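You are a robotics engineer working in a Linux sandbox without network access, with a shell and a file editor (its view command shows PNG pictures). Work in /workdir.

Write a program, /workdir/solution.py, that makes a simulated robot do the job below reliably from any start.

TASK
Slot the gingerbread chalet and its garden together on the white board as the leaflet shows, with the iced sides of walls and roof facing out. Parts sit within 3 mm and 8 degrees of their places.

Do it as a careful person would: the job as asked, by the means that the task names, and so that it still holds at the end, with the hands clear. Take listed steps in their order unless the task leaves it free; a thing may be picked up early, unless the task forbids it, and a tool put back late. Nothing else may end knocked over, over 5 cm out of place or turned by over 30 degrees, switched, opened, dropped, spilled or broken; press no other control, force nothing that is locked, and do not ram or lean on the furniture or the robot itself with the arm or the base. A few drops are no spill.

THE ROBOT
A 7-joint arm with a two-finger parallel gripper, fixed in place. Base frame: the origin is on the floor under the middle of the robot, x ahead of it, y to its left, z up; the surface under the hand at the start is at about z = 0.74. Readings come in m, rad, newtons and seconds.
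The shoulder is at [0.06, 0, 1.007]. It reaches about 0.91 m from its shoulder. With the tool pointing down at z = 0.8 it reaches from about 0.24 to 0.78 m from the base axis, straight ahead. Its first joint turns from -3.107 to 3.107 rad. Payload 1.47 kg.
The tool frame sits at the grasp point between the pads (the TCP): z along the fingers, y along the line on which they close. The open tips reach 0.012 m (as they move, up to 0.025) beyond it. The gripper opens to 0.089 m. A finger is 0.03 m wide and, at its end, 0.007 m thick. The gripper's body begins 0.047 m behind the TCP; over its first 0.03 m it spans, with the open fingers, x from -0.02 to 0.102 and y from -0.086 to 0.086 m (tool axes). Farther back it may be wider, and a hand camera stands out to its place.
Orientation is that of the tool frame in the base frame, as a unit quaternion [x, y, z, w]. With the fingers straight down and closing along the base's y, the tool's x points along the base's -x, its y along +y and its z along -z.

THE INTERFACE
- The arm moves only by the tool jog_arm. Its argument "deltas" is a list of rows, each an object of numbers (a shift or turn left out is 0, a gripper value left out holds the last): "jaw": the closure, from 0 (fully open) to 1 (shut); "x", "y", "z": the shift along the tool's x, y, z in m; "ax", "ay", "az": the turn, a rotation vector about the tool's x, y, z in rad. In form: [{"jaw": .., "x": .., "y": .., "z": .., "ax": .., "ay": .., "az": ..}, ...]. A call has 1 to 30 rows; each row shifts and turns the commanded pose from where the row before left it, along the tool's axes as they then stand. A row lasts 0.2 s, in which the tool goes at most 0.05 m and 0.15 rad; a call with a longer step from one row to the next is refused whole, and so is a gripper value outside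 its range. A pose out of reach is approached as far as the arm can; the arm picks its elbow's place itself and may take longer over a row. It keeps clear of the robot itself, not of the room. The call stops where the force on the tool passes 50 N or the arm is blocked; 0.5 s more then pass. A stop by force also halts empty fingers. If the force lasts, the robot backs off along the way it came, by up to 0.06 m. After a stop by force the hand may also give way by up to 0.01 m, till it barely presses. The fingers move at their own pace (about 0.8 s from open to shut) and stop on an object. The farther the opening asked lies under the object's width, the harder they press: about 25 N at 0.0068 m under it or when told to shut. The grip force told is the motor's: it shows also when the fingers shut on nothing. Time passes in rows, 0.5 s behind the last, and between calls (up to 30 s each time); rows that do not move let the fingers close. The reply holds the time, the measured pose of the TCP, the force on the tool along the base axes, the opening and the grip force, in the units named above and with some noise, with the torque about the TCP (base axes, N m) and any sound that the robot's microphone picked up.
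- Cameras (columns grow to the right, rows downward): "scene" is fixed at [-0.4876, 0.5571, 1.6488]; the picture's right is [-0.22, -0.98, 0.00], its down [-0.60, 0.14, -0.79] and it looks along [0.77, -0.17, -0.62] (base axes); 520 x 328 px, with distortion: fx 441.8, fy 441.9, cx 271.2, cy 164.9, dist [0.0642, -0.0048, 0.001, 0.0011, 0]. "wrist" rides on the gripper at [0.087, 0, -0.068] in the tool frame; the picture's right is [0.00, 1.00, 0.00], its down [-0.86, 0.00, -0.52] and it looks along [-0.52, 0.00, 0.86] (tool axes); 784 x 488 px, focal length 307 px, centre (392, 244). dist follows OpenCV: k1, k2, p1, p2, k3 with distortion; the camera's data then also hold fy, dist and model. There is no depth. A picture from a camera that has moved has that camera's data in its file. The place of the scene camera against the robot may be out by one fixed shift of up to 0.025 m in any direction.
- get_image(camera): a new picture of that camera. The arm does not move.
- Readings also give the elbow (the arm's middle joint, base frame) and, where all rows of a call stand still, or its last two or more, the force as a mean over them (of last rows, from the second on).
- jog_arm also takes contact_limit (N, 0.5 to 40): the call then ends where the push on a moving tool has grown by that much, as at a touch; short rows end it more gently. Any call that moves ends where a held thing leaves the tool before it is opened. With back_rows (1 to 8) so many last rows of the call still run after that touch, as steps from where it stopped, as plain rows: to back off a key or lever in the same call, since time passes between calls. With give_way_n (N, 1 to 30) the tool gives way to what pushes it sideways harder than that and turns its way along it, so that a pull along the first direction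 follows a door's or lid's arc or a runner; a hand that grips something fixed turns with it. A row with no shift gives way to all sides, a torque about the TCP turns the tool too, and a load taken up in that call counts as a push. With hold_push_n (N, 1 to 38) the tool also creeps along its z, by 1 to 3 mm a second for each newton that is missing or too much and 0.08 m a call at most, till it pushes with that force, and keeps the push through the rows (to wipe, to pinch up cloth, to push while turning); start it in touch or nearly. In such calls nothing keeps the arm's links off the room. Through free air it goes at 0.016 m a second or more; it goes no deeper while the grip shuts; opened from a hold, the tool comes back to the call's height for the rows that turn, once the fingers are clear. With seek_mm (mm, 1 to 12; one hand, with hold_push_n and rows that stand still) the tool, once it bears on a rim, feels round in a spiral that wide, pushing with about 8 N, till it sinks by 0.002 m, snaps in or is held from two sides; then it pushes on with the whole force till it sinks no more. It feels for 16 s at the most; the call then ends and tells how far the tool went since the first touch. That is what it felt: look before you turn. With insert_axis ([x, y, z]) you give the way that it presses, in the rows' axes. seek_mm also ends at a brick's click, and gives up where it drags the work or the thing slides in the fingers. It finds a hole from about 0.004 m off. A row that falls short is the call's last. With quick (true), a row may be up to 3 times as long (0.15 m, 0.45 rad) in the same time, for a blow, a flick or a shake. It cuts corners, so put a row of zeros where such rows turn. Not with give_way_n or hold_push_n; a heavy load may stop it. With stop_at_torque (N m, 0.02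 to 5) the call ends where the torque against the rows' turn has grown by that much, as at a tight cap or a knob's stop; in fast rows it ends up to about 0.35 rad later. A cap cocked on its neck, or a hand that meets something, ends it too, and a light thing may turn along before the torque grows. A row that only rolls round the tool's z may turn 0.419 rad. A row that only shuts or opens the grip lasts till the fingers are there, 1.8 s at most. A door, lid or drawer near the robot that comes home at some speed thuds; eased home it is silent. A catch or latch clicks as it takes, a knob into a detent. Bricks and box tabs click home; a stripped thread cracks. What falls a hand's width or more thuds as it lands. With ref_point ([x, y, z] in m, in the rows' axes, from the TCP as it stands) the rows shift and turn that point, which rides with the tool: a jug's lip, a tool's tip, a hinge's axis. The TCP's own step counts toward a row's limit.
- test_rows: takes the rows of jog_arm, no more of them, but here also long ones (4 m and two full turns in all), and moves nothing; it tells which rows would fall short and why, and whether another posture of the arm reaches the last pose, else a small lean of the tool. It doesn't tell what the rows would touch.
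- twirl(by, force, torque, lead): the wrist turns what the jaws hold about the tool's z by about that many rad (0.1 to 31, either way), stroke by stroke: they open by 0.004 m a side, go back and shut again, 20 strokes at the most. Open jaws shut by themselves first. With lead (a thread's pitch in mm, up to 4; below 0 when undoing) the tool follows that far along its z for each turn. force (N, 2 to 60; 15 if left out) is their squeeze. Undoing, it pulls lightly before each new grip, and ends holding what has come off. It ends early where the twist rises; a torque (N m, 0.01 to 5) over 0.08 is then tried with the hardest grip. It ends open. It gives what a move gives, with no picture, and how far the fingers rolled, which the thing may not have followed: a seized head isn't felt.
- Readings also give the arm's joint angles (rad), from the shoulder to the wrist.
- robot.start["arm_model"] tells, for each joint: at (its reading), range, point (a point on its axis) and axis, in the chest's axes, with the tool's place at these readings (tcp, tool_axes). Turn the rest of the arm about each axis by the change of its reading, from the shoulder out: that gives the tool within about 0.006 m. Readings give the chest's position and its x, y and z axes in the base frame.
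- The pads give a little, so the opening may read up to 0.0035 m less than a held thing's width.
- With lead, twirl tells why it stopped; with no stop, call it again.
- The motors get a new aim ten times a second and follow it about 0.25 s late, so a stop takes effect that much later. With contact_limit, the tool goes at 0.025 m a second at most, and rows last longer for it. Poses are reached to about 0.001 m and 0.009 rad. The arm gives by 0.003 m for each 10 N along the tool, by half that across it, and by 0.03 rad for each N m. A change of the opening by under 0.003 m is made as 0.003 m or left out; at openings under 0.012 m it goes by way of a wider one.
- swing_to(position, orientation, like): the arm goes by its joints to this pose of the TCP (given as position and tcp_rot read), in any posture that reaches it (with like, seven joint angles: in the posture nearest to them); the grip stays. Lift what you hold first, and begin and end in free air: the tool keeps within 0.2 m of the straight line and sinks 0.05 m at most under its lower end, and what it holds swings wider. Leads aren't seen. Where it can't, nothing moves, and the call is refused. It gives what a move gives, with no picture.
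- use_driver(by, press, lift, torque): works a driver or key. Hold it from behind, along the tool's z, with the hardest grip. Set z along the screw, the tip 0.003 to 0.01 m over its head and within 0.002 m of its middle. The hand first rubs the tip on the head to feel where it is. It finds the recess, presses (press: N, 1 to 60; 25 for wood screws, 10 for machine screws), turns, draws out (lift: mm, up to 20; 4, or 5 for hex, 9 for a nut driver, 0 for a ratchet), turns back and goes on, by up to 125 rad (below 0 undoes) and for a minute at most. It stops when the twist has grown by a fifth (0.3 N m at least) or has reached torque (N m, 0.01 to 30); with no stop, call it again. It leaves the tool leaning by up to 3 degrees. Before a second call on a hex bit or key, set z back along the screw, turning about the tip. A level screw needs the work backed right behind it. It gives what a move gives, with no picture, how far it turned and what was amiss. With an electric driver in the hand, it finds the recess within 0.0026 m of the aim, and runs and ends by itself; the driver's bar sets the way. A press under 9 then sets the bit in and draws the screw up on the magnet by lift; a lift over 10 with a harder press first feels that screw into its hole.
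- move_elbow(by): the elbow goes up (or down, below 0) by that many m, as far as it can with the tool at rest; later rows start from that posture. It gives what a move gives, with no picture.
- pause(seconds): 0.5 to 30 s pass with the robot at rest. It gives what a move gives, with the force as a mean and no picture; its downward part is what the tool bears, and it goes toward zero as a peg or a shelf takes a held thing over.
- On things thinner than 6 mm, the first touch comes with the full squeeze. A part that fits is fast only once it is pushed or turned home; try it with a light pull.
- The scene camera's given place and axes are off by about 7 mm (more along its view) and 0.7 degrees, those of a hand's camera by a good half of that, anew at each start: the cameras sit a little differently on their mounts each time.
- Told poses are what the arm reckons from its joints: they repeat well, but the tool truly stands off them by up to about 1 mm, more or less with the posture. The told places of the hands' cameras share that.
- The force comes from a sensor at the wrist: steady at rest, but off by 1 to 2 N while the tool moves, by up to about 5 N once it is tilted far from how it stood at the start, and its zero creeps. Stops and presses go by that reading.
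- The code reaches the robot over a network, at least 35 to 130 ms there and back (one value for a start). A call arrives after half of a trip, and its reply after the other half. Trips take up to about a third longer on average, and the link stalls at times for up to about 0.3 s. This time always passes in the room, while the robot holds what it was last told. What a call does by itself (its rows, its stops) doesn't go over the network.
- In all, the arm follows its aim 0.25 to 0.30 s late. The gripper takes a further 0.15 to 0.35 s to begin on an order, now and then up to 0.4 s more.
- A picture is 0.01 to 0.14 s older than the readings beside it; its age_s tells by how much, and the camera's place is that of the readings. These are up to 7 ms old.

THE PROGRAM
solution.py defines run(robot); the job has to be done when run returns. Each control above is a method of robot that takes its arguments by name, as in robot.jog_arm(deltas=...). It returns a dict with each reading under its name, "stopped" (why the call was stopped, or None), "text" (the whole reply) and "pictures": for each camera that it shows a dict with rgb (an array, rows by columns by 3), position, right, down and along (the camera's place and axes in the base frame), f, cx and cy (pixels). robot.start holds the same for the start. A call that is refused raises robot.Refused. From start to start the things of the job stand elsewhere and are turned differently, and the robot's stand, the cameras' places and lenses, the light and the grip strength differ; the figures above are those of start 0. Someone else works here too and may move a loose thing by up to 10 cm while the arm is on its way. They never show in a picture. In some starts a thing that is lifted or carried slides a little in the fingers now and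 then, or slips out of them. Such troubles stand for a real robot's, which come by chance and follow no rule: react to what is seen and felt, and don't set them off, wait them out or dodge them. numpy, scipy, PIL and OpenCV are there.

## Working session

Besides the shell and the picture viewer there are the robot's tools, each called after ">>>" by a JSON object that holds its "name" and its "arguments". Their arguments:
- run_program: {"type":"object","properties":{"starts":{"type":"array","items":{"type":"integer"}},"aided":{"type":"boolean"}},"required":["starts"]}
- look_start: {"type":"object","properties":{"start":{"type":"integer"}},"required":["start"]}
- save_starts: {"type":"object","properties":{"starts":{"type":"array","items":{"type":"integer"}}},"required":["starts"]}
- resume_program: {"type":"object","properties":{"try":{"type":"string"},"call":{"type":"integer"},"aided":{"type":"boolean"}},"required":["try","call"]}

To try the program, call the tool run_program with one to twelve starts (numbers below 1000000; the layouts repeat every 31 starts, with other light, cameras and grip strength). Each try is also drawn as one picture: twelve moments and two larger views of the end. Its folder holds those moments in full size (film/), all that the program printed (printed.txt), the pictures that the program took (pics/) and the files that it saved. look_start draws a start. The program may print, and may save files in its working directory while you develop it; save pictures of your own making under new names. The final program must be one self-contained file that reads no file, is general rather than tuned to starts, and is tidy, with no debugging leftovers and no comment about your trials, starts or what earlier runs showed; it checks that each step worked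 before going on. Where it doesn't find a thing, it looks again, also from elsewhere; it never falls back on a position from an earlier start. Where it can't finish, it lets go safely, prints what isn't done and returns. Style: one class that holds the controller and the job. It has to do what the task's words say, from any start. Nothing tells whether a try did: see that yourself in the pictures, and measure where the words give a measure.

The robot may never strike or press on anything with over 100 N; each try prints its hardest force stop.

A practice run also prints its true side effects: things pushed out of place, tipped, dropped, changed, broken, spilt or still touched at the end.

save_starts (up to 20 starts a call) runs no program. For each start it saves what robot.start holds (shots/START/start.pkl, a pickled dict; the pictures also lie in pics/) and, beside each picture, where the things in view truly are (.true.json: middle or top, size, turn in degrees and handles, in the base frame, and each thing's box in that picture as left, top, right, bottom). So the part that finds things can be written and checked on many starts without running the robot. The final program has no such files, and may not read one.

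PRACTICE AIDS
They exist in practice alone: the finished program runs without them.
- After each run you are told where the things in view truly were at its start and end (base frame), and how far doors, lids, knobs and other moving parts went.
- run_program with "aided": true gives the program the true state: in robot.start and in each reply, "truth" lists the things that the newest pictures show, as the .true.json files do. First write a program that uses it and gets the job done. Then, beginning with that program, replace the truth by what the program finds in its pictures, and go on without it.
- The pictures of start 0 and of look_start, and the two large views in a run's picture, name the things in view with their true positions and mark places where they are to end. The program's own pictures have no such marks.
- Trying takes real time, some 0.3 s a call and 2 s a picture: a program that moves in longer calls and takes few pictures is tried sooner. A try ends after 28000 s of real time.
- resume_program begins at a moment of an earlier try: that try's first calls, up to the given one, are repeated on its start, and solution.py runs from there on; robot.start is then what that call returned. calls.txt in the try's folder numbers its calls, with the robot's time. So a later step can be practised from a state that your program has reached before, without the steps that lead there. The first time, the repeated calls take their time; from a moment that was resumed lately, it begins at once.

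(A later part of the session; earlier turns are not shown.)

>>> {"name": "run_program", "arguments": {"starts": [155,156,160,161,162,165,166,167,168,169,170,171], "aided": true}}

```text
start 155: the program ran to its end; ended at 1592 s after 1287 calls; force stops 0; side effects: none; picture: runs/031_start155/film.png
truly, at the start (base frame, m): gingerbread board middle [0.462, 0.318, 0.748], turned -46.0 degrees; gingerbread side wall middle [0.201, 0.411, 0.783], turned -29.0 degrees; gingerbread gable middle [0.245, 0.49, 0.798], turned -29.0 degrees; gingerbread side wall middle [0.223, 0.45, 0.783], turned -29.0 degrees; gingerbread gable middle [0.267, 0.529, 0.798], turned -29.0 degrees; gingerbread roof plank middle [0.573, -0.007, 0.744], turned 64.0 degrees; gingerbread roof plank middle [0.553, 0.107, 0.744], turned 43.0 degrees; gingerbread roof plank middle [0.607, 0.149, 0.744], turned 47.0 degrees; gingerbread roof plank middle [0.707, 0.284, 0.744], turned 51.0 degrees; sugar ridge beam middle [0.782, 0.15, 0.746], turned 31.0 degrees; red-dotted fir half middle [0.354, 0.64, 0.789], turned -46.0 degrees; white-dotted fir half middle [0.402, 0.59, 0.784], turned -46.0 degrees; red-dotted fir half middle [0.451, 0.54, 0.789], turned -46.0 degrees; white-dotted fir half middle [0.5, 0.489, 0.784], turned -46.0 degrees; gingerbread chimney middle [0.428, 0.481, 0.759], turned 127.0 degrees; marzipan toadstool middle [0.643, 0.233, 0.759], turned -168.0 degrees
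truly, at the end (base frame, m): gingerbread board middle [0.462, 0.318, 0.748], turned -46.0 degrees; gingerbread side wall middle [0.513, 0.302, 0.777], turned 44.0 degrees; gingerbread gable middle [0.45, 0.306, 0.802], turned -46.0 degrees; gingerbread side wall middle [0.449, 0.368, 0.777], turned -136.0 degrees; gingerbread gable middle [0.511, 0.364, 0.802], turned 134.0 degrees; gingerbread roof plank middle [0.462, 0.355, 0.834], turned 134.0 degrees; gingerbread roof plank middle [0.441, 0.375, 0.819], turned 134.0 degrees; gingerbread roof plank middle [0.519, 0.295, 0.819], turned 134.0 degrees; gingerbread roof plank middle [0.499, 0.316, 0.834], turned 134.0 degrees; sugar ridge beam middle [0.481, 0.336, 0.845], turned 134.0 degrees; red-dotted fir half middle [0.485, 0.205, 0.783], turned -46.0 degrees; white-dotted fir half middle [0.351, 0.345, 0.788], turned 44.0 degrees; red-dotted fir half middle [0.35, 0.345, 0.783], turned 134.0 degrees; white-dotted fir half middle [0.485, 0.205, 0.788], turned 44.0 degrees; gingerbread chimney middle [0.481, 0.336, 0.862], turned 44.0 degrees; marzipan toadstool middle [0.435, 0.242, 0.766], turned 146.0 degrees
the plank slipped out of the fingers
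the plank is not where it was
something is in the way
the red_fir slipped out of the fingers
done

start 156: the program ran to its end; ended at 1297 s after 1096 calls; force stops 0; side effects: none; picture: runs/031_start156/film.png
truly, at the start (base frame, m): gingerbread board middle [0.45, -0.08, 0.748], turned -89.0 degrees; gingerbread side wall middle [0.325, 0.159, 0.783], turned -86.0 degrees; gingerbread gable middle [0.415, 0.165, 0.798], turned -86.0 degrees; gingerbread side wall middle [0.37, 0.162, 0.783], turned -86.0 degrees; gingerbread gable middle [0.46, 0.168, 0.798], turned -86.0 degrees; gingerbread roof plank middle [0.292, -0.408, 0.744], turned 167.0 degrees; gingerbread roof plank middle [0.363, -0.336, 0.744], turned -7.0 degrees; gingerbread roof plank middle [0.29, -0.249, 0.744], turned 11.0 degrees; gingerbread roof plank middle [0.437, -0.331, 0.744], turned -166.0 degrees; sugar ridge beam middle [0.567, -0.311, 0.746], turned -2.0 degrees; red-dotted fir half middle [0.613, 0.134, 0.789], turned -89.0 degrees; white-dotted fir half middle [0.614, 0.064, 0.784], turned -89.0 degrees; red-dotted fir half middle [0.615, -0.006, 0.789], turned -89.0 degrees; white-dotted fir half middle [0.616, -0.076, 0.784], turned -89.0 degrees; gingerbread chimney middle [0.545, 0.115, 0.759], turned 111.0 degrees; marzipan toadstool middle [0.297, -0.169, 0.759], turned -85.0 degrees
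truly, at the end (base frame, m): gingerbread board middle [0.45, -0.079, 0.748], turned -89.0 degrees; gingerbread side wall middle [0.476, -0.125, 0.777], turned 1.0 degrees; gingerbread gable middle [0.433, -0.08, 0.802], turned -89.0 degrees; gingerbread side wall middle [0.475, -0.033, 0.777], turned -179.0 degrees; gingerbread gable middle [0.517, -0.079, 0.802], turned 91.0 degrees; gingerbread roof plank middle [0.475, -0.052, 0.834], turned -89.0 degrees; gingerbread roof plank middle [0.474, -0.024, 0.819], turned 91.0 degrees; gingerbread roof plank middle [0.476, -0.106, 0.834], turned 91.0 degrees; gingerbread roof plank middle [0.476, -0.135, 0.819], turned -89.0 degrees; sugar ridge beam middle [0.476, -0.08, 0.845], turned -89.0 degrees; red-dotted fir half middle [0.386, 0.016, 0.783], turned 91.0 degrees; white-dotted fir half middle [0.386, 0.017, 0.788], turned 1.0 degrees; red-dotted fir half middle [0.39, -0.177, 0.783], turned 91.0 degrees; white-dotted fir half middle [0.39, -0.177, 0.788], turned -179.0 degrees; gingerbread chimney middle [0.477, -0.08, 0.862], turned 91.0 degrees; marzipan toadstool middle [0.378, -0.117, 0.766], turned 149.0 degrees
the plank slipped out of the fingers
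done

start 160: the program ran to its end; ended at 1492 s after 1201 calls; force stops 0; side effects: none; picture: runs/031_start160/film.png
truly, at the start (base frame, m): gingerbread board middle [0.315, 0.336, 0.748], turned -48.0 degrees; gingerbread side wall middle [0.075, 0.482, 0.783], turned -46.0 degrees; gingerbread gable middle [0.14, 0.544, 0.798], turned -46.0 degrees; gingerbread side wall middle [0.108, 0.513, 0.783], turned -46.0 degrees; gingerbread gable middle [0.173, 0.575, 0.798], turned -46.0 degrees; gingerbread roof plank middle [0.398, 0.08, 0.744], turned -152.0 degrees; gingerbread roof plank middle [0.465, 0.114, 0.744], turned 42.0 degrees; gingerbread roof plank middle [0.499, 0.173, 0.744], turned 49.0 degrees; gingerbread roof plank middle [0.535, 0.231, 0.744], turned 43.0 degrees; sugar ridge beam middle [0.676, 0.245, 0.746], turned -16.0 degrees; red-dotted fir half middle [0.278, 0.632, 0.789], turned -45.0 degrees; white-dotted fir half middle [0.327, 0.583, 0.784], turned -45.0 degrees; red-dotted fir half middle [0.377, 0.533, 0.789], turned -45.0 degrees; white-dotted fir half middle [0.426, 0.483, 0.784], turned -45.0 degrees; gingerbread chimney middle [0.562, 0.262, 0.759], turned 9.0 degrees; marzipan toadstool middle [0.343, 0.646, 0.759], turned 14.0 degrees
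truly, at the end (base frame, m): gingerbread board middle [0.315, 0.336, 0.748], turned -48.0 degrees; gingerbread side wall middle [0.304, 0.387, 0.777], turned -138.0 degrees; gingerbread gable middle [0.303, 0.325, 0.802], turned -48.0 degrees; gingerbread side wall middle [0.365, 0.319, 0.777], turned 42.0 degrees; gingerbread gable middle [0.366, 0.381, 0.802], turned 132.0 degrees; gingerbread roof plank middle [0.298, 0.394, 0.819], turned 132.0 degrees; gingerbread roof plank middle [0.317, 0.373, 0.834], turned -48.0 degrees; gingerbread roof plank middle [0.372, 0.311, 0.819], turned 132.0 degrees; gingerbread roof plank middle [0.353, 0.333, 0.834], turned -48.0 degrees; sugar ridge beam middle [0.335, 0.353, 0.845], turned -48.0 degrees; red-dotted fir half middle [0.334, 0.223, 0.783], turned -48.0 degrees; white-dotted fir half middle [0.205, 0.368, 0.788], turned -138.0 degrees; red-dotted fir half middle [0.204, 0.368, 0.783], turned -48.0 degrees; white-dotted fir half middle [0.333, 0.223, 0.788], turned -138.0 degrees; gingerbread chimney middle [0.336, 0.353, 0.862], turned -48.0 degrees; marzipan toadstool middle [0.286, 0.262, 0.766], turned -95.0 degrees
the chimney is not where it was
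something is in the way
done

start 161: the program ran to its end; ended at 1182 s after 840 calls; force stops 0; side effects: none; picture: runs/031_start161/film.png
truly, at the start (base frame, m): gingerbread board middle [0.282, 0.416, 0.748], turned -47.0 degrees; gingerbread side wall middle [0.035, 0.479, 0.783], turned -39.0 degrees; gingerbread gable middle [0.092, 0.549, 0.798], turned -39.0 degrees; gingerbread side wall middle [0.064, 0.514, 0.783], turned -39.0 degrees; gingerbread gable middle [0.12, 0.584, 0.798], turned -39.0 degrees; gingerbread roof plank middle [0.393, 0.118, 0.744], turned 33.0 degrees; gingerbread roof plank middle [0.595, 0.352, 0.744], turned -151.0 degrees; gingerbread roof plank middle [0.418, 0.234, 0.744], turned -119.0 degrees; gingerbread roof plank middle [0.251, 0.23, 0.744], turned 41.0 degrees; sugar ridge beam middle [0.456, 0.279, 0.746], turned -134.0 degrees; red-dotted fir half middle [0.275, 0.692, 0.789], turned -43.0 degrees; white-dotted fir half middle [0.326, 0.644, 0.784], turned -43.0 degrees; red-dotted fir half middle [0.377, 0.596, 0.789], turned -43.0 degrees; white-dotted fir half middle [0.428, 0.548, 0.784], turned -43.0 degrees; gingerbread chimney middle [0.187, 0.726, 0.759], turned 87.0 degrees; marzipan toadstool middle [0.582, 0.388, 0.767], turned 128.0 degrees
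truly, at the end (base frame, m): gingerbread board middle [0.282, 0.417, 0.748], turned -47.0 degrees; gingerbread side wall middle [0.268, 0.467, 0.777], turned -136.0 degrees; gingerbread gable middle [0.269, 0.405, 0.802], turned -46.0 degrees; gingerbread side wall middle [0.332, 0.401, 0.777], turned 44.0 degrees; gingerbread gable middle [0.33, 0.463, 0.802], turned 134.0 degrees; gingerbread roof plank middle [0.338, 0.394, 0.819], turned -46.0 degrees; gingerbread roof plank middle [0.319, 0.415, 0.834], turned 134.0 degrees; gingerbread roof plank middle [0.262, 0.475, 0.819], turned -46.0 degrees; gingerbread roof plank middle [0.282, 0.454, 0.834], turned 134.0 degrees; sugar ridge beam middle [0.3, 0.435, 0.845], turned 134.0 degrees; red-dotted fir half middle [0.296, 0.727, 0.758], turned -27.0 degrees; white-dotted fir half middle [0.326, 0.643, 0.784], turned -43.0 degrees; red-dotted fir half middle [0.171, 0.444, 0.783], turned -46.0 degrees; white-dotted fir half middle [0.428, 0.548, 0.784], turned -43.0 degrees; gingerbread chimney middle [0.3, 0.435, 0.862], turned 44.0 degrees; marzipan toadstool middle [0.036, 0.479, 0.772], turned 90.0 degrees
the red_fir slipped out of the fingers
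the red_fir is not where it was
the red_fir is not where it was
the red_fir is not where it was
the red_fir is not where it was
the red_fir is not where it was
the red_fir is not where it was
not done: red-dotted fir halves, white-dotted fir halves, toadstool

start 162: the program ran to its end; ended at 2051 s after 1460 calls; force stops 0; side effects: none; picture: runs/031_start162/film.png
truly, at the start (base frame, m): gingerbread board middle [0.419, 0.307, 0.748], turned 35.0 degrees; gingerbread side wall middle [0.196, 0.403, 0.783], turned -27.0 degrees; gingerbread gable middle [0.237, 0.483, 0.798], turned -27.0 degrees; gingerbread side wall middle [0.217, 0.443, 0.783], turned -27.0 degrees; gingerbread gable middle [0.258, 0.523, 0.798], turned -27.0 degrees; gingerbread roof plank middle [0.517, 0.044, 0.744], turned 48.0 degrees; gingerbread roof plank middle [0.57, 0.147, 0.744], turned -121.0 degrees; gingerbread roof plank middle [0.727, 0.265, 0.744], turned 143.0 degrees; gingerbread roof plank middle [0.634, 0.206, 0.744], turned 48.0 degrees; sugar ridge beam middle [0.805, 0.164, 0.746], turned -56.0 degrees; red-dotted fir half middle [0.408, 0.614, 0.789], turned -47.0 degrees; white-dotted fir half middle [0.456, 0.563, 0.784], turned -47.0 degrees; red-dotted fir half middle [0.504, 0.512, 0.789], turned -47.0 degrees; white-dotted fir half middle [0.551, 0.46, 0.784], turned -47.0 degrees; gingerbread chimney middle [0.275, 0.354, 0.75], turned -143.0 degrees; marzipan toadstool middle [0.534, 0.031, 0.767], turned -102.0 degrees
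truly, at the end (base frame, m): gingerbread board middle [0.419, 0.307, 0.748], turned 35.0 degrees; gingerbread side wall middle [0.368, 0.301, 0.777], turned -55.0 degrees; gingerbread gable middle [0.382, 0.362, 0.802], turned -145.0 degrees; gingerbread side wall middle [0.443, 0.353, 0.777], turned 125.0 degrees; gingerbread gable middle [0.43, 0.293, 0.802], turned 35.0 degrees; gingerbread roof plank middle [0.384, 0.312, 0.834], turned -145.0 degrees; gingerbread roof plank middle [0.452, 0.359, 0.819], turned 35.0 degrees; gingerbread roof plank middle [0.361, 0.295, 0.819], turned 35.0 degrees; gingerbread roof plank middle [0.428, 0.343, 0.834], turned -145.0 degrees; sugar ridge beam middle [0.406, 0.327, 0.845], turned 35.0 degrees; red-dotted fir half middle [0.376, 0.2, 0.783], turned -145.0 degrees; white-dotted fir half middle [0.534, 0.312, 0.788], turned 125.0 degrees; red-dotted fir half middle [0.534, 0.312, 0.783], turned -145.0 degrees; white-dotted fir half middle [0.377, 0.2, 0.788], turned 125.0 degrees; gingerbread chimney middle [0.406, 0.328, 0.862], turned 125.0 degrees; marzipan toadstool middle [0.491, 0.269, 0.766], turned 88.0 degrees
the plank slipped out of the fingers
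something is in the way
done

start 165: the program ran to its end; ended at 1387 s after 1211 calls; force stops 0; side effects: none; picture: runs/031_start165/film.png
truly, at the start (base frame, m): gingerbread board middle [0.394, 0.306, 0.748], turned -43.0 degrees; gingerbread side wall middle [0.139, 0.368, 0.783], turned -36.0 degrees; gingerbread gable middle [0.192, 0.44, 0.798], turned -36.0 degrees; gingerbread side wall middle [0.166, 0.404, 0.783], turned -36.0 degrees; gingerbread gable middle [0.219, 0.477, 0.798], turned -36.0 degrees; gingerbread roof plank middle [0.309, 0.158, 0.744], turned -129.0 degrees; gingerbread roof plank middle [0.498, 0.015, 0.744], turned 19.0 degrees; gingerbread roof plank middle [0.563, 0.082, 0.744], turned 38.0 degrees; gingerbread roof plank middle [0.614, 0.162, 0.744], turned 34.0 degrees; sugar ridge beam middle [0.644, 0.239, 0.746], turned 48.0 degrees; red-dotted fir half middle [0.36, 0.564, 0.789], turned -47.0 degrees; white-dotted fir half middle [0.408, 0.513, 0.784], turned -47.0 degrees; red-dotted fir half middle [0.456, 0.462, 0.789], turned -47.0 degrees; white-dotted fir half middle [0.505, 0.411, 0.784], turned -47.0 degrees; gingerbread chimney middle [0.704, 0.254, 0.759], turned -160.0 degrees; marzipan toadstool middle [0.364, 0.139, 0.759], turned 173.0 degrees
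truly, at the end (base frame, m): gingerbread board middle [0.394, 0.306, 0.748], turned -43.0 degrees; gingerbread side wall middle [0.445, 0.294, 0.777], turned 47.0 degrees; gingerbread gable middle [0.383, 0.294, 0.802], turned -43.0 degrees; gingerbread side wall middle [0.378, 0.356, 0.777], turned -133.0 degrees; gingerbread gable middle [0.44, 0.356, 0.802], turned 137.0 degrees; gingerbread roof plank middle [0.431, 0.307, 0.834], turned -43.0 degrees; gingerbread roof plank middle [0.452, 0.288, 0.819], turned -43.0 degrees; gingerbread roof plank middle [0.392, 0.344, 0.834], turned -43.0 degrees; gingerbread roof plank middle [0.37, 0.363, 0.819], turned -43.0 degrees; sugar ridge beam middle [0.411, 0.326, 0.845], turned -43.0 degrees; red-dotted fir half middle [0.281, 0.327, 0.783], turned 137.0 degrees; white-dotted fir half middle [0.281, 0.327, 0.788], turned 47.0 degrees; red-dotted fir half middle [0.423, 0.195, 0.783], turned 137.0 degrees; white-dotted fir half middle [0.423, 0.195, 0.788], turned -133.0 degrees; gingerbread chimney middle [0.411, 0.326, 0.862], turned 138.0 degrees; marzipan toadstool middle [0.372, 0.229, 0.766], turned 46.0 degrees
the plank does not go in
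done

start 166: the program ran to its end; ended at 1507 s after 1359 calls; force stops 0; side effects: none; picture: runs/031_start166/film.png
truly, at the start (base frame, m): gingerbread board middle [0.364, 0.322, 0.748], turned -45.0 degrees; gingerbread side wall middle [0.135, 0.412, 0.783], turned -48.0 degrees; gingerbread gable middle [0.202, 0.473, 0.798], turned -48.0 degrees; gingerbread side wall middle [0.168, 0.442, 0.783], turned -48.0 degrees; gingerbread gable middle [0.235, 0.503, 0.798], turned -48.0 degrees; gingerbread roof plank middle [0.487, 0.042, 0.744], turned 46.0 degrees; gingerbread roof plank middle [0.646, 0.302, 0.744], turned 137.0 degrees; gingerbread roof plank middle [0.515, 0.156, 0.744], turned 48.0 degrees; gingerbread roof plank middle [0.579, 0.21, 0.744], turned 36.0 degrees; sugar ridge beam middle [0.718, 0.208, 0.746], turned 49.0 degrees; red-dotted fir half middle [0.319, 0.619, 0.789], turned -44.0 degrees; white-dotted fir half middle [0.37, 0.571, 0.784], turned -44.0 degrees; red-dotted fir half middle [0.42, 0.522, 0.789], turned -44.0 degrees; white-dotted fir half middle [0.47, 0.474, 0.784], turned -44.0 degrees; gingerbread chimney middle [0.572, 0.09, 0.759], turned 36.0 degrees; marzipan toadstool middle [0.223, 0.289, 0.759], turned 60.0 degrees
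truly, at the end (base frame, m): gingerbread board middle [0.364, 0.322, 0.748], turned -45.0 degrees; gingerbread side wall middle [0.349, 0.373, 0.777], turned -135.0 degrees; gingerbread gable middle [0.352, 0.311, 0.802], turned -45.0 degrees; gingerbread side wall middle [0.414, 0.307, 0.777], turned 45.0 degrees; gingerbread gable middle [0.411, 0.37, 0.802], turned 135.0 degrees; gingerbread roof plank middle [0.401, 0.322, 0.834], turned 135.0 degrees; gingerbread roof plank middle [0.363, 0.36, 0.834], turned 135.0 degrees; gingerbread roof plank middle [0.422, 0.301, 0.819], turned 135.0 degrees; gingerbread roof plank middle [0.343, 0.38, 0.819], turned 135.0 degrees; sugar ridge beam middle [0.382, 0.34, 0.845], turned -45.0 degrees; red-dotted fir half middle [0.252, 0.347, 0.783], turned 135.0 degrees; white-dotted fir half middle [0.252, 0.347, 0.788], turned 45.0 degrees; red-dotted fir half middle [0.389, 0.21, 0.783], turned 135.0 degrees; white-dotted fir half middle [0.389, 0.209, 0.788], turned -135.0 degrees; gingerbread chimney middle [0.383, 0.34, 0.862], turned -45.0 degrees; marzipan toadstool middle [0.339, 0.246, 0.766], turned 104.0 degrees
the beam is not where it was
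done

start 167: the program ran to its end; ended at 1386 s after 1095 calls; force stops 0; side effects: none; picture: runs/031_start167/film.png
truly, at the start (base frame, m): gingerbread board middle [0.376, 0.241, 0.748], turned 135.0 degrees; gingerbread side wall middle [0.183, 0.402, 0.783], turned -54.0 degrees; gingerbread gable middle [0.255, 0.455, 0.798], turned -54.0 degrees; gingerbread side wall middle [0.219, 0.429, 0.783], turned -54.0 degrees; gingerbread gable middle [0.291, 0.482, 0.798], turned -54.0 degrees; gingerbread roof plank middle [0.468, 0.032, 0.744], turned 51.0 degrees; gingerbread roof plank middle [0.523, 0.085, 0.744], turned 45.0 degrees; gingerbread roof plank middle [0.561, 0.116, 0.744], turned 47.0 degrees; gingerbread roof plank middle [0.611, 0.15, 0.744], turned 54.0 degrees; sugar ridge beam middle [0.698, 0.245, 0.746], turned 127.0 degrees; red-dotted fir half middle [0.338, 0.549, 0.789], turned -46.0 degrees; white-dotted fir half middle [0.386, 0.499, 0.784], turned -46.0 degrees; red-dotted fir half middle [0.435, 0.448, 0.789], turned -46.0 degrees; white-dotted fir half middle [0.483, 0.398, 0.784], turned -46.0 degrees; gingerbread chimney middle [0.366, 0.646, 0.759], turned -95.0 degrees; marzipan toadstool middle [0.605, 0.108, 0.759], turned -5.0 degrees
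truly, at the end (base frame, m): gingerbread board middle [0.376, 0.241, 0.748], turned 135.0 degrees; gingerbread side wall middle [0.326, 0.256, 0.777], turned -135.0 degrees; gingerbread gable middle [0.388, 0.253, 0.802], turned 135.0 degrees; gingerbread side wall middle [0.391, 0.19, 0.777], turned 45.0 degrees; gingerbread gable middle [0.329, 0.193, 0.802], turned -45.0 degrees; gingerbread roof plank middle [0.319, 0.262, 0.819], turned 135.0 degrees; gingerbread roof plank middle [0.397, 0.183, 0.819], turned 135.0 degrees; gingerbread roof plank middle [0.34, 0.242, 0.834], turned 135.0 degrees; gingerbread roof plank middle [0.378, 0.204, 0.834], turned 135.0 degrees; sugar ridge beam middle [0.358, 0.223, 0.845], turned 135.0 degrees; red-dotted fir half middle [0.488, 0.215, 0.783], turned -45.0 degrees; white-dotted fir half middle [0.488, 0.215, 0.788], turned -136.0 degrees; red-dotted fir half middle [0.351, 0.353, 0.783], turned -45.0 degrees; white-dotted fir half middle [0.351, 0.354, 0.788], turned -135.0 degrees; gingerbread chimney middle [0.358, 0.223, 0.862], turned -45.0 degrees; marzipan toadstool middle [0.402, 0.317, 0.766], turned -71.0 degrees
the plank is not where it was
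the plank slipped out of the fingers
the plank slipped out of the fingers
done

start 168: the program ran to its end; ended at 1225 s after 1032 calls; force stops 0; side effects: none; picture: runs/031_start168/film.png
truly, at the start (base frame, m): gingerbread board middle [0.337, 0.373, 0.748], turned -43.0 degrees; gingerbread side wall middle [0.085, 0.479, 0.783], turned -53.0 degrees; gingerbread gable middle [0.156, 0.533, 0.798], turned -53.0 degrees; gingerbread side wall middle [0.121, 0.506, 0.783], turned -53.0 degrees; gingerbread gable middle [0.192, 0.561, 0.798], turned -53.0 degrees; gingerbread roof plank middle [0.324, 0.157, 0.744], turned 48.0 degrees; gingerbread roof plank middle [0.437, 0.138, 0.744], turned 47.0 degrees; gingerbread roof plank middle [0.471, 0.197, 0.744], turned 40.0 degrees; gingerbread roof plank middle [0.547, 0.214, 0.744], turned 42.0 degrees; sugar ridge beam middle [0.588, 0.312, 0.746], turned 24.0 degrees; red-dotted fir half middle [0.275, 0.659, 0.789], turned -39.0 degrees; white-dotted fir half middle [0.329, 0.614, 0.784], turned -39.0 degrees; red-dotted fir half middle [0.383, 0.57, 0.789], turned -39.0 degrees; white-dotted fir half middle [0.437, 0.526, 0.784], turned -39.0 degrees; gingerbread chimney middle [0.245, 0.237, 0.759], turned 120.0 degrees; marzipan toadstool middle [0.598, 0.246, 0.759], turned -17.0 degrees
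truly, at the end (base frame, m): gingerbread board middle [0.337, 0.373, 0.748], turned -43.0 degrees; gingerbread side wall middle [0.321, 0.423, 0.777], turned -134.0 degrees; gingerbread gable middle [0.325, 0.36, 0.802], turned -44.0 degrees; gingerbread side wall middle [0.388, 0.359, 0.777], turned 46.0 degrees; gingerbread gable middle [0.383, 0.421, 0.802], turned 136.0 degrees; gingerbread roof plank middle [0.314, 0.43, 0.819], turned 136.0 degrees; gingerbread roof plank middle [0.374, 0.373, 0.834], turned -44.0 degrees; gingerbread roof plank middle [0.395, 0.353, 0.819], turned 136.0 degrees; gingerbread roof plank middle [0.335, 0.41, 0.834], turned -44.0 degrees; sugar ridge beam middle [0.355, 0.391, 0.845], turned -44.0 degrees; red-dotted fir half middle [0.365, 0.261, 0.783], turned -44.0 degrees; white-dotted fir half middle [0.224, 0.394, 0.788], turned -134.0 degrees; red-dotted fir half middle [0.224, 0.394, 0.783], turned -44.0 degrees; white-dotted fir half middle [0.365, 0.261, 0.788], turned -134.0 degrees; gingerbread chimney middle [0.355, 0.392, 0.862], turned 47.0 degrees; marzipan toadstool middle [0.314, 0.296, 0.766], turned 39.0 degrees
done

start 169: the program ran to its end; ended at 1491 s after 1157 calls; force stops 0; side effects: none; picture: runs/031_start169/film.png
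truly, at the start (base frame, m): gingerbread board middle [0.443, 0.076, 0.748], turned -89.0 degrees; gingerbread side wall middle [0.386, 0.325, 0.783], turned -86.0 degrees; gingerbread gable middle [0.475, 0.331, 0.798], turned -86.0 degrees; gingerbread side wall middle [0.431, 0.328, 0.783], turned -86.0 degrees; gingerbread gable middle [0.52, 0.334, 0.798], turned -86.0 degrees; gingerbread roof plank middle [0.304, -0.139, 0.744], turned 2.0 degrees; gingerbread roof plank middle [0.426, -0.139, 0.744], turned 3.0 degrees; gingerbread roof plank middle [0.577, -0.273, 0.744], turned -25.0 degrees; gingerbread roof plank middle [0.492, -0.15, 0.744], turned -1.0 degrees; sugar ridge beam middle [0.667, -0.123, 0.746], turned 1.0 degrees; red-dotted fir half middle [0.609, 0.324, 0.789], turned -82.0 degrees; white-dotted fir half middle [0.619, 0.255, 0.784], turned -82.0 degrees; red-dotted fir half middle [0.628, 0.186, 0.789], turned -82.0 degrees; white-dotted fir half middle [0.638, 0.116, 0.784], turned -82.0 degrees; gingerbread chimney middle [0.261, 0.022, 0.759], turned -140.0 degrees; marzipan toadstool middle [0.293, -0.042, 0.759], turned 90.0 degrees
truly, at the end (base frame, m): gingerbread board middle [0.443, 0.076, 0.748], turned -89.0 degrees; gingerbread side wall middle [0.467, 0.123, 0.777], turned -178.0 degrees; gingerbread gable middle [0.426, 0.076, 0.802], turned -89.0 degrees; gingerbread side wall middle [0.469, 0.031, 0.777], turned 2.0 degrees; gingerbread gable middle [0.51, 0.078, 0.802], turned 91.0 degrees; gingerbread roof plank middle [0.469, 0.05, 0.834], turned -88.0 degrees; gingerbread roof plank middle [0.47, 0.021, 0.819], turned 92.0 degrees; gingerbread roof plank middle [0.466, 0.133, 0.819], turned -88.0 degrees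; gingerbread roof plank middle [0.468, 0.104, 0.834], turned 92.0 degrees; sugar ridge beam middle [0.469, 0.077, 0.845], turned -88.0 degrees; red-dotted fir half middle [0.378, 0.172, 0.783], turned 91.0 degrees; white-dotted fir half middle [0.378, 0.172, 0.788], turned -179.0 degrees; red-dotted fir half middle [0.383, -0.022, 0.783], turned 91.0 degrees; white-dotted fir half middle [0.384, -0.022, 0.788], turned -178.0 degrees; gingerbread chimney middle [0.469, 0.077, 0.862], turned -178.0 degrees; marzipan toadstool middle [0.372, 0.038, 0.766], turned -109.0 degrees
the beam is not where it was
the beam is not where it was
the toadstool slipped out of the fingers
done

start 170: the program ran to its end; ended at 1464 s after 1262 calls; force stops 0; side effects: none; picture: runs/031_start170/film.png
truly, at the start (base frame, m): gingerbread board middle [0.298, 0.339, 0.748], turned -146.0 degrees; gingerbread side wall middle [0.054, 0.459, 0.783], turned -45.0 degrees; gingerbread gable middle [0.117, 0.523, 0.798], turned -45.0 degrees; gingerbread side wall middle [0.085, 0.491, 0.783], turned -45.0 degrees; gingerbread gable middle [0.149, 0.555, 0.798], turned -45.0 degrees; gingerbread roof plank middle [0.397, 0.078, 0.744], turned 45.0 degrees; gingerbread roof plank middle [0.458, 0.139, 0.744], turned 43.0 degrees; gingerbread roof plank middle [0.501, 0.183, 0.744], turned 38.0 degrees; gingerbread roof plank middle [0.535, 0.279, 0.744], turned 37.0 degrees; sugar ridge beam middle [0.611, 0.351, 0.746], turned -3.0 degrees; red-dotted fir half middle [0.252, 0.675, 0.789], turned -44.0 degrees; white-dotted fir half middle [0.302, 0.626, 0.784], turned -44.0 degrees; red-dotted fir half middle [0.352, 0.577, 0.789], turned -44.0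 degrees; white-dotted fir half middle [0.402, 0.528, 0.784], turned -44.0 degrees; gingerbread chimney middle [0.654, 0.257, 0.759], turned -134.0 degrees; marzipan toadstool middle [0.419, 0.142, 0.759], turned 66.0 degrees
truly, at the end (base frame, m): gingerbread board middle [0.298, 0.339, 0.748], turned -146.0 degrees; gingerbread side wall middle [0.35, 0.344, 0.777], turned 124.0 degrees; gingerbread gable middle [0.289, 0.353, 0.802], turned -146.0 degrees; gingerbread side wall middle [0.274, 0.293, 0.777], turned -56.0 degrees; gingerbread gable middle [0.336, 0.283, 0.802], turned 34.0 degrees; gingerbread roof plank middle [0.335, 0.333, 0.834], turned -146.0 degrees; gingerbread roof plank middle [0.29, 0.304, 0.834], turned 34.0 degrees; gingerbread roof plank middle [0.358, 0.349, 0.819], turned -146.0 degrees; gingerbread roof plank middle [0.266, 0.287, 0.819], turned 34.0 degrees; sugar ridge beam middle [0.312, 0.318, 0.845], turned -146.0 degrees; red-dotted fir half middle [0.182, 0.336, 0.783], turned -146.0 degrees; white-dotted fir half middle [0.343, 0.445, 0.788], turned -56.0 degrees; red-dotted fir half middle [0.344, 0.445, 0.783], turned -146.0 degrees; white-dotted fir half middle [0.182, 0.336, 0.788], turned -56.0 degrees; gingerbread chimney middle [0.312, 0.318, 0.862], turned 33.0 degrees; marzipan toadstool middle [0.227, 0.378, 0.766], turned 8.0 degrees
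the white_fir does not go in
done

start 171: the program ran to its end; ended at 1371 s after 1104 calls; force stops 0; side effects: none; picture: runs/031_start171/film.png
truly, at the start (base frame, m): gingerbread board middle [0.415, 0.302, 0.748], turned -143.0 degrees; gingerbread side wall middle [0.227, 0.416, 0.783], turned -28.0 degrees; gingerbread gable middle [0.27, 0.496, 0.798], turned -28.0 degrees; gingerbread side wall middle [0.248, 0.456, 0.783], turned -28.0 degrees; gingerbread gable middle [0.291, 0.535, 0.798], turned -28.0 degrees; gingerbread roof plank middle [0.582, -0.029, 0.744], turned -123.0 degrees; gingerbread roof plank middle [0.549, 0.115, 0.744], turned 41.0 degrees; gingerbread roof plank middle [0.748, 0.296, 0.744], turned 67.0 degrees; gingerbread roof plank middle [0.625, 0.222, 0.744], turned 51.0 degrees; sugar ridge beam middle [0.706, 0.242, 0.746], turned 47.0 degrees; red-dotted fir half middle [0.383, 0.622, 0.789], turned -41.0 degrees; white-dotted fir half middle [0.436, 0.577, 0.784], turned -41.0 degrees; red-dotted fir half middle [0.489, 0.531, 0.789], turned -41.0 degrees; white-dotted fir half middle [0.542, 0.485, 0.784], turned -41.0 degrees; gingerbread chimney middle [0.749, 0.292, 0.767], turned 24.0 degrees; marzipan toadstool middle [0.583, 0.195, 0.759], turned 43.0 degrees
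truly, at the end (base frame, m): gingerbread board middle [0.415, 0.302, 0.748], turned -143.0 degrees; gingerbread side wall middle [0.466, 0.31, 0.777], turned 127.0 degrees; gingerbread gable middle [0.455, 0.249, 0.802], turned 37.0 degrees; gingerbread side wall middle [0.393, 0.254, 0.777], turned -53.0 degrees; gingerbread gable middle [0.404, 0.316, 0.802], turned -143.0 degrees; gingerbread roof plank middle [0.451, 0.299, 0.834], turned 37.0 degrees; gingerbread roof plank middle [0.474, 0.316, 0.819], turned -143.0 degrees; gingerbread roof plank middle [0.408, 0.266, 0.834], turned 37.0 degrees; gingerbread roof plank middle [0.385, 0.249, 0.819], turned -143.0 degrees; sugar ridge beam middle [0.43, 0.282, 0.845], turned -143.0 degrees; red-dotted fir half middle [0.299, 0.294, 0.783], turned -143.0 degrees; white-dotted fir half middle [0.3, 0.294, 0.788], turned -53.0 degrees; red-dotted fir half middle [0.455, 0.41, 0.783], turned -143.0 degrees; white-dotted fir half middle [0.455, 0.41, 0.788], turned -53.0 degrees; gingerbread chimney middle [0.43, 0.281, 0.862], turned -143.0 degrees; marzipan toadstool middle [0.343, 0.338, 0.766], turned 168.0 degrees
the beam slipped out of the fingers
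the beam slipped out of the fingers
done
```

```bash
cd /workdir && ls && ls src && wc -l src/*
```

```text
B1.npy
asides.py
base.py
build.sh
cal0.py
cases.pkl
dev.py
dr.sh
drops.py
e1.py
e10.py
e11.py
e12.py
e13.py
e14.py
e15.py
e16.py
e2.py
e3.py
e4.py
e5.py
e6.py
e7.py
e8.py
e9.py
ed.py
exp.sh
jt.py
lg.sh
m2.py
m3.py
m4.py
meas.py
mk.sh
mont.py
mv.py
pics
resume.sh
runs
shots
slides.py
solution.py
src
src_ctx3
src_ctx5
src_ctx7a
src_ctx8a
src_ctx8b
start0
t0.py
t1.py
t10.py
t11.py
t12.py
t13.py
t14.py
t15.py
t16.py
t17.py
t18.py
t19.py
t2.py
t20.py
t21.py
t22.py
t23.py
t24.py
t25.py
t26.py
t27.py
t28.py
t29.py
t3.py
t4.py
t5.py
t6.py
t7.py
t8.py
t9.py
tab.py
v
vis0.py
x1.npy
00_geom.py
05_vision.py
07_kit.py
08_fallen.py
10_motion.py
20_look.py
30_plan.py
40_job.py
   279 src/00_geom.py
   312 src/05_vision.py
   236 src/07_kit.py
   105 src/08_fallen.py
   281 src/10_motion.py
   320 src/20_look.py
   198 src/30_plan.py
   396 src/40_job.py
  2127 total
```

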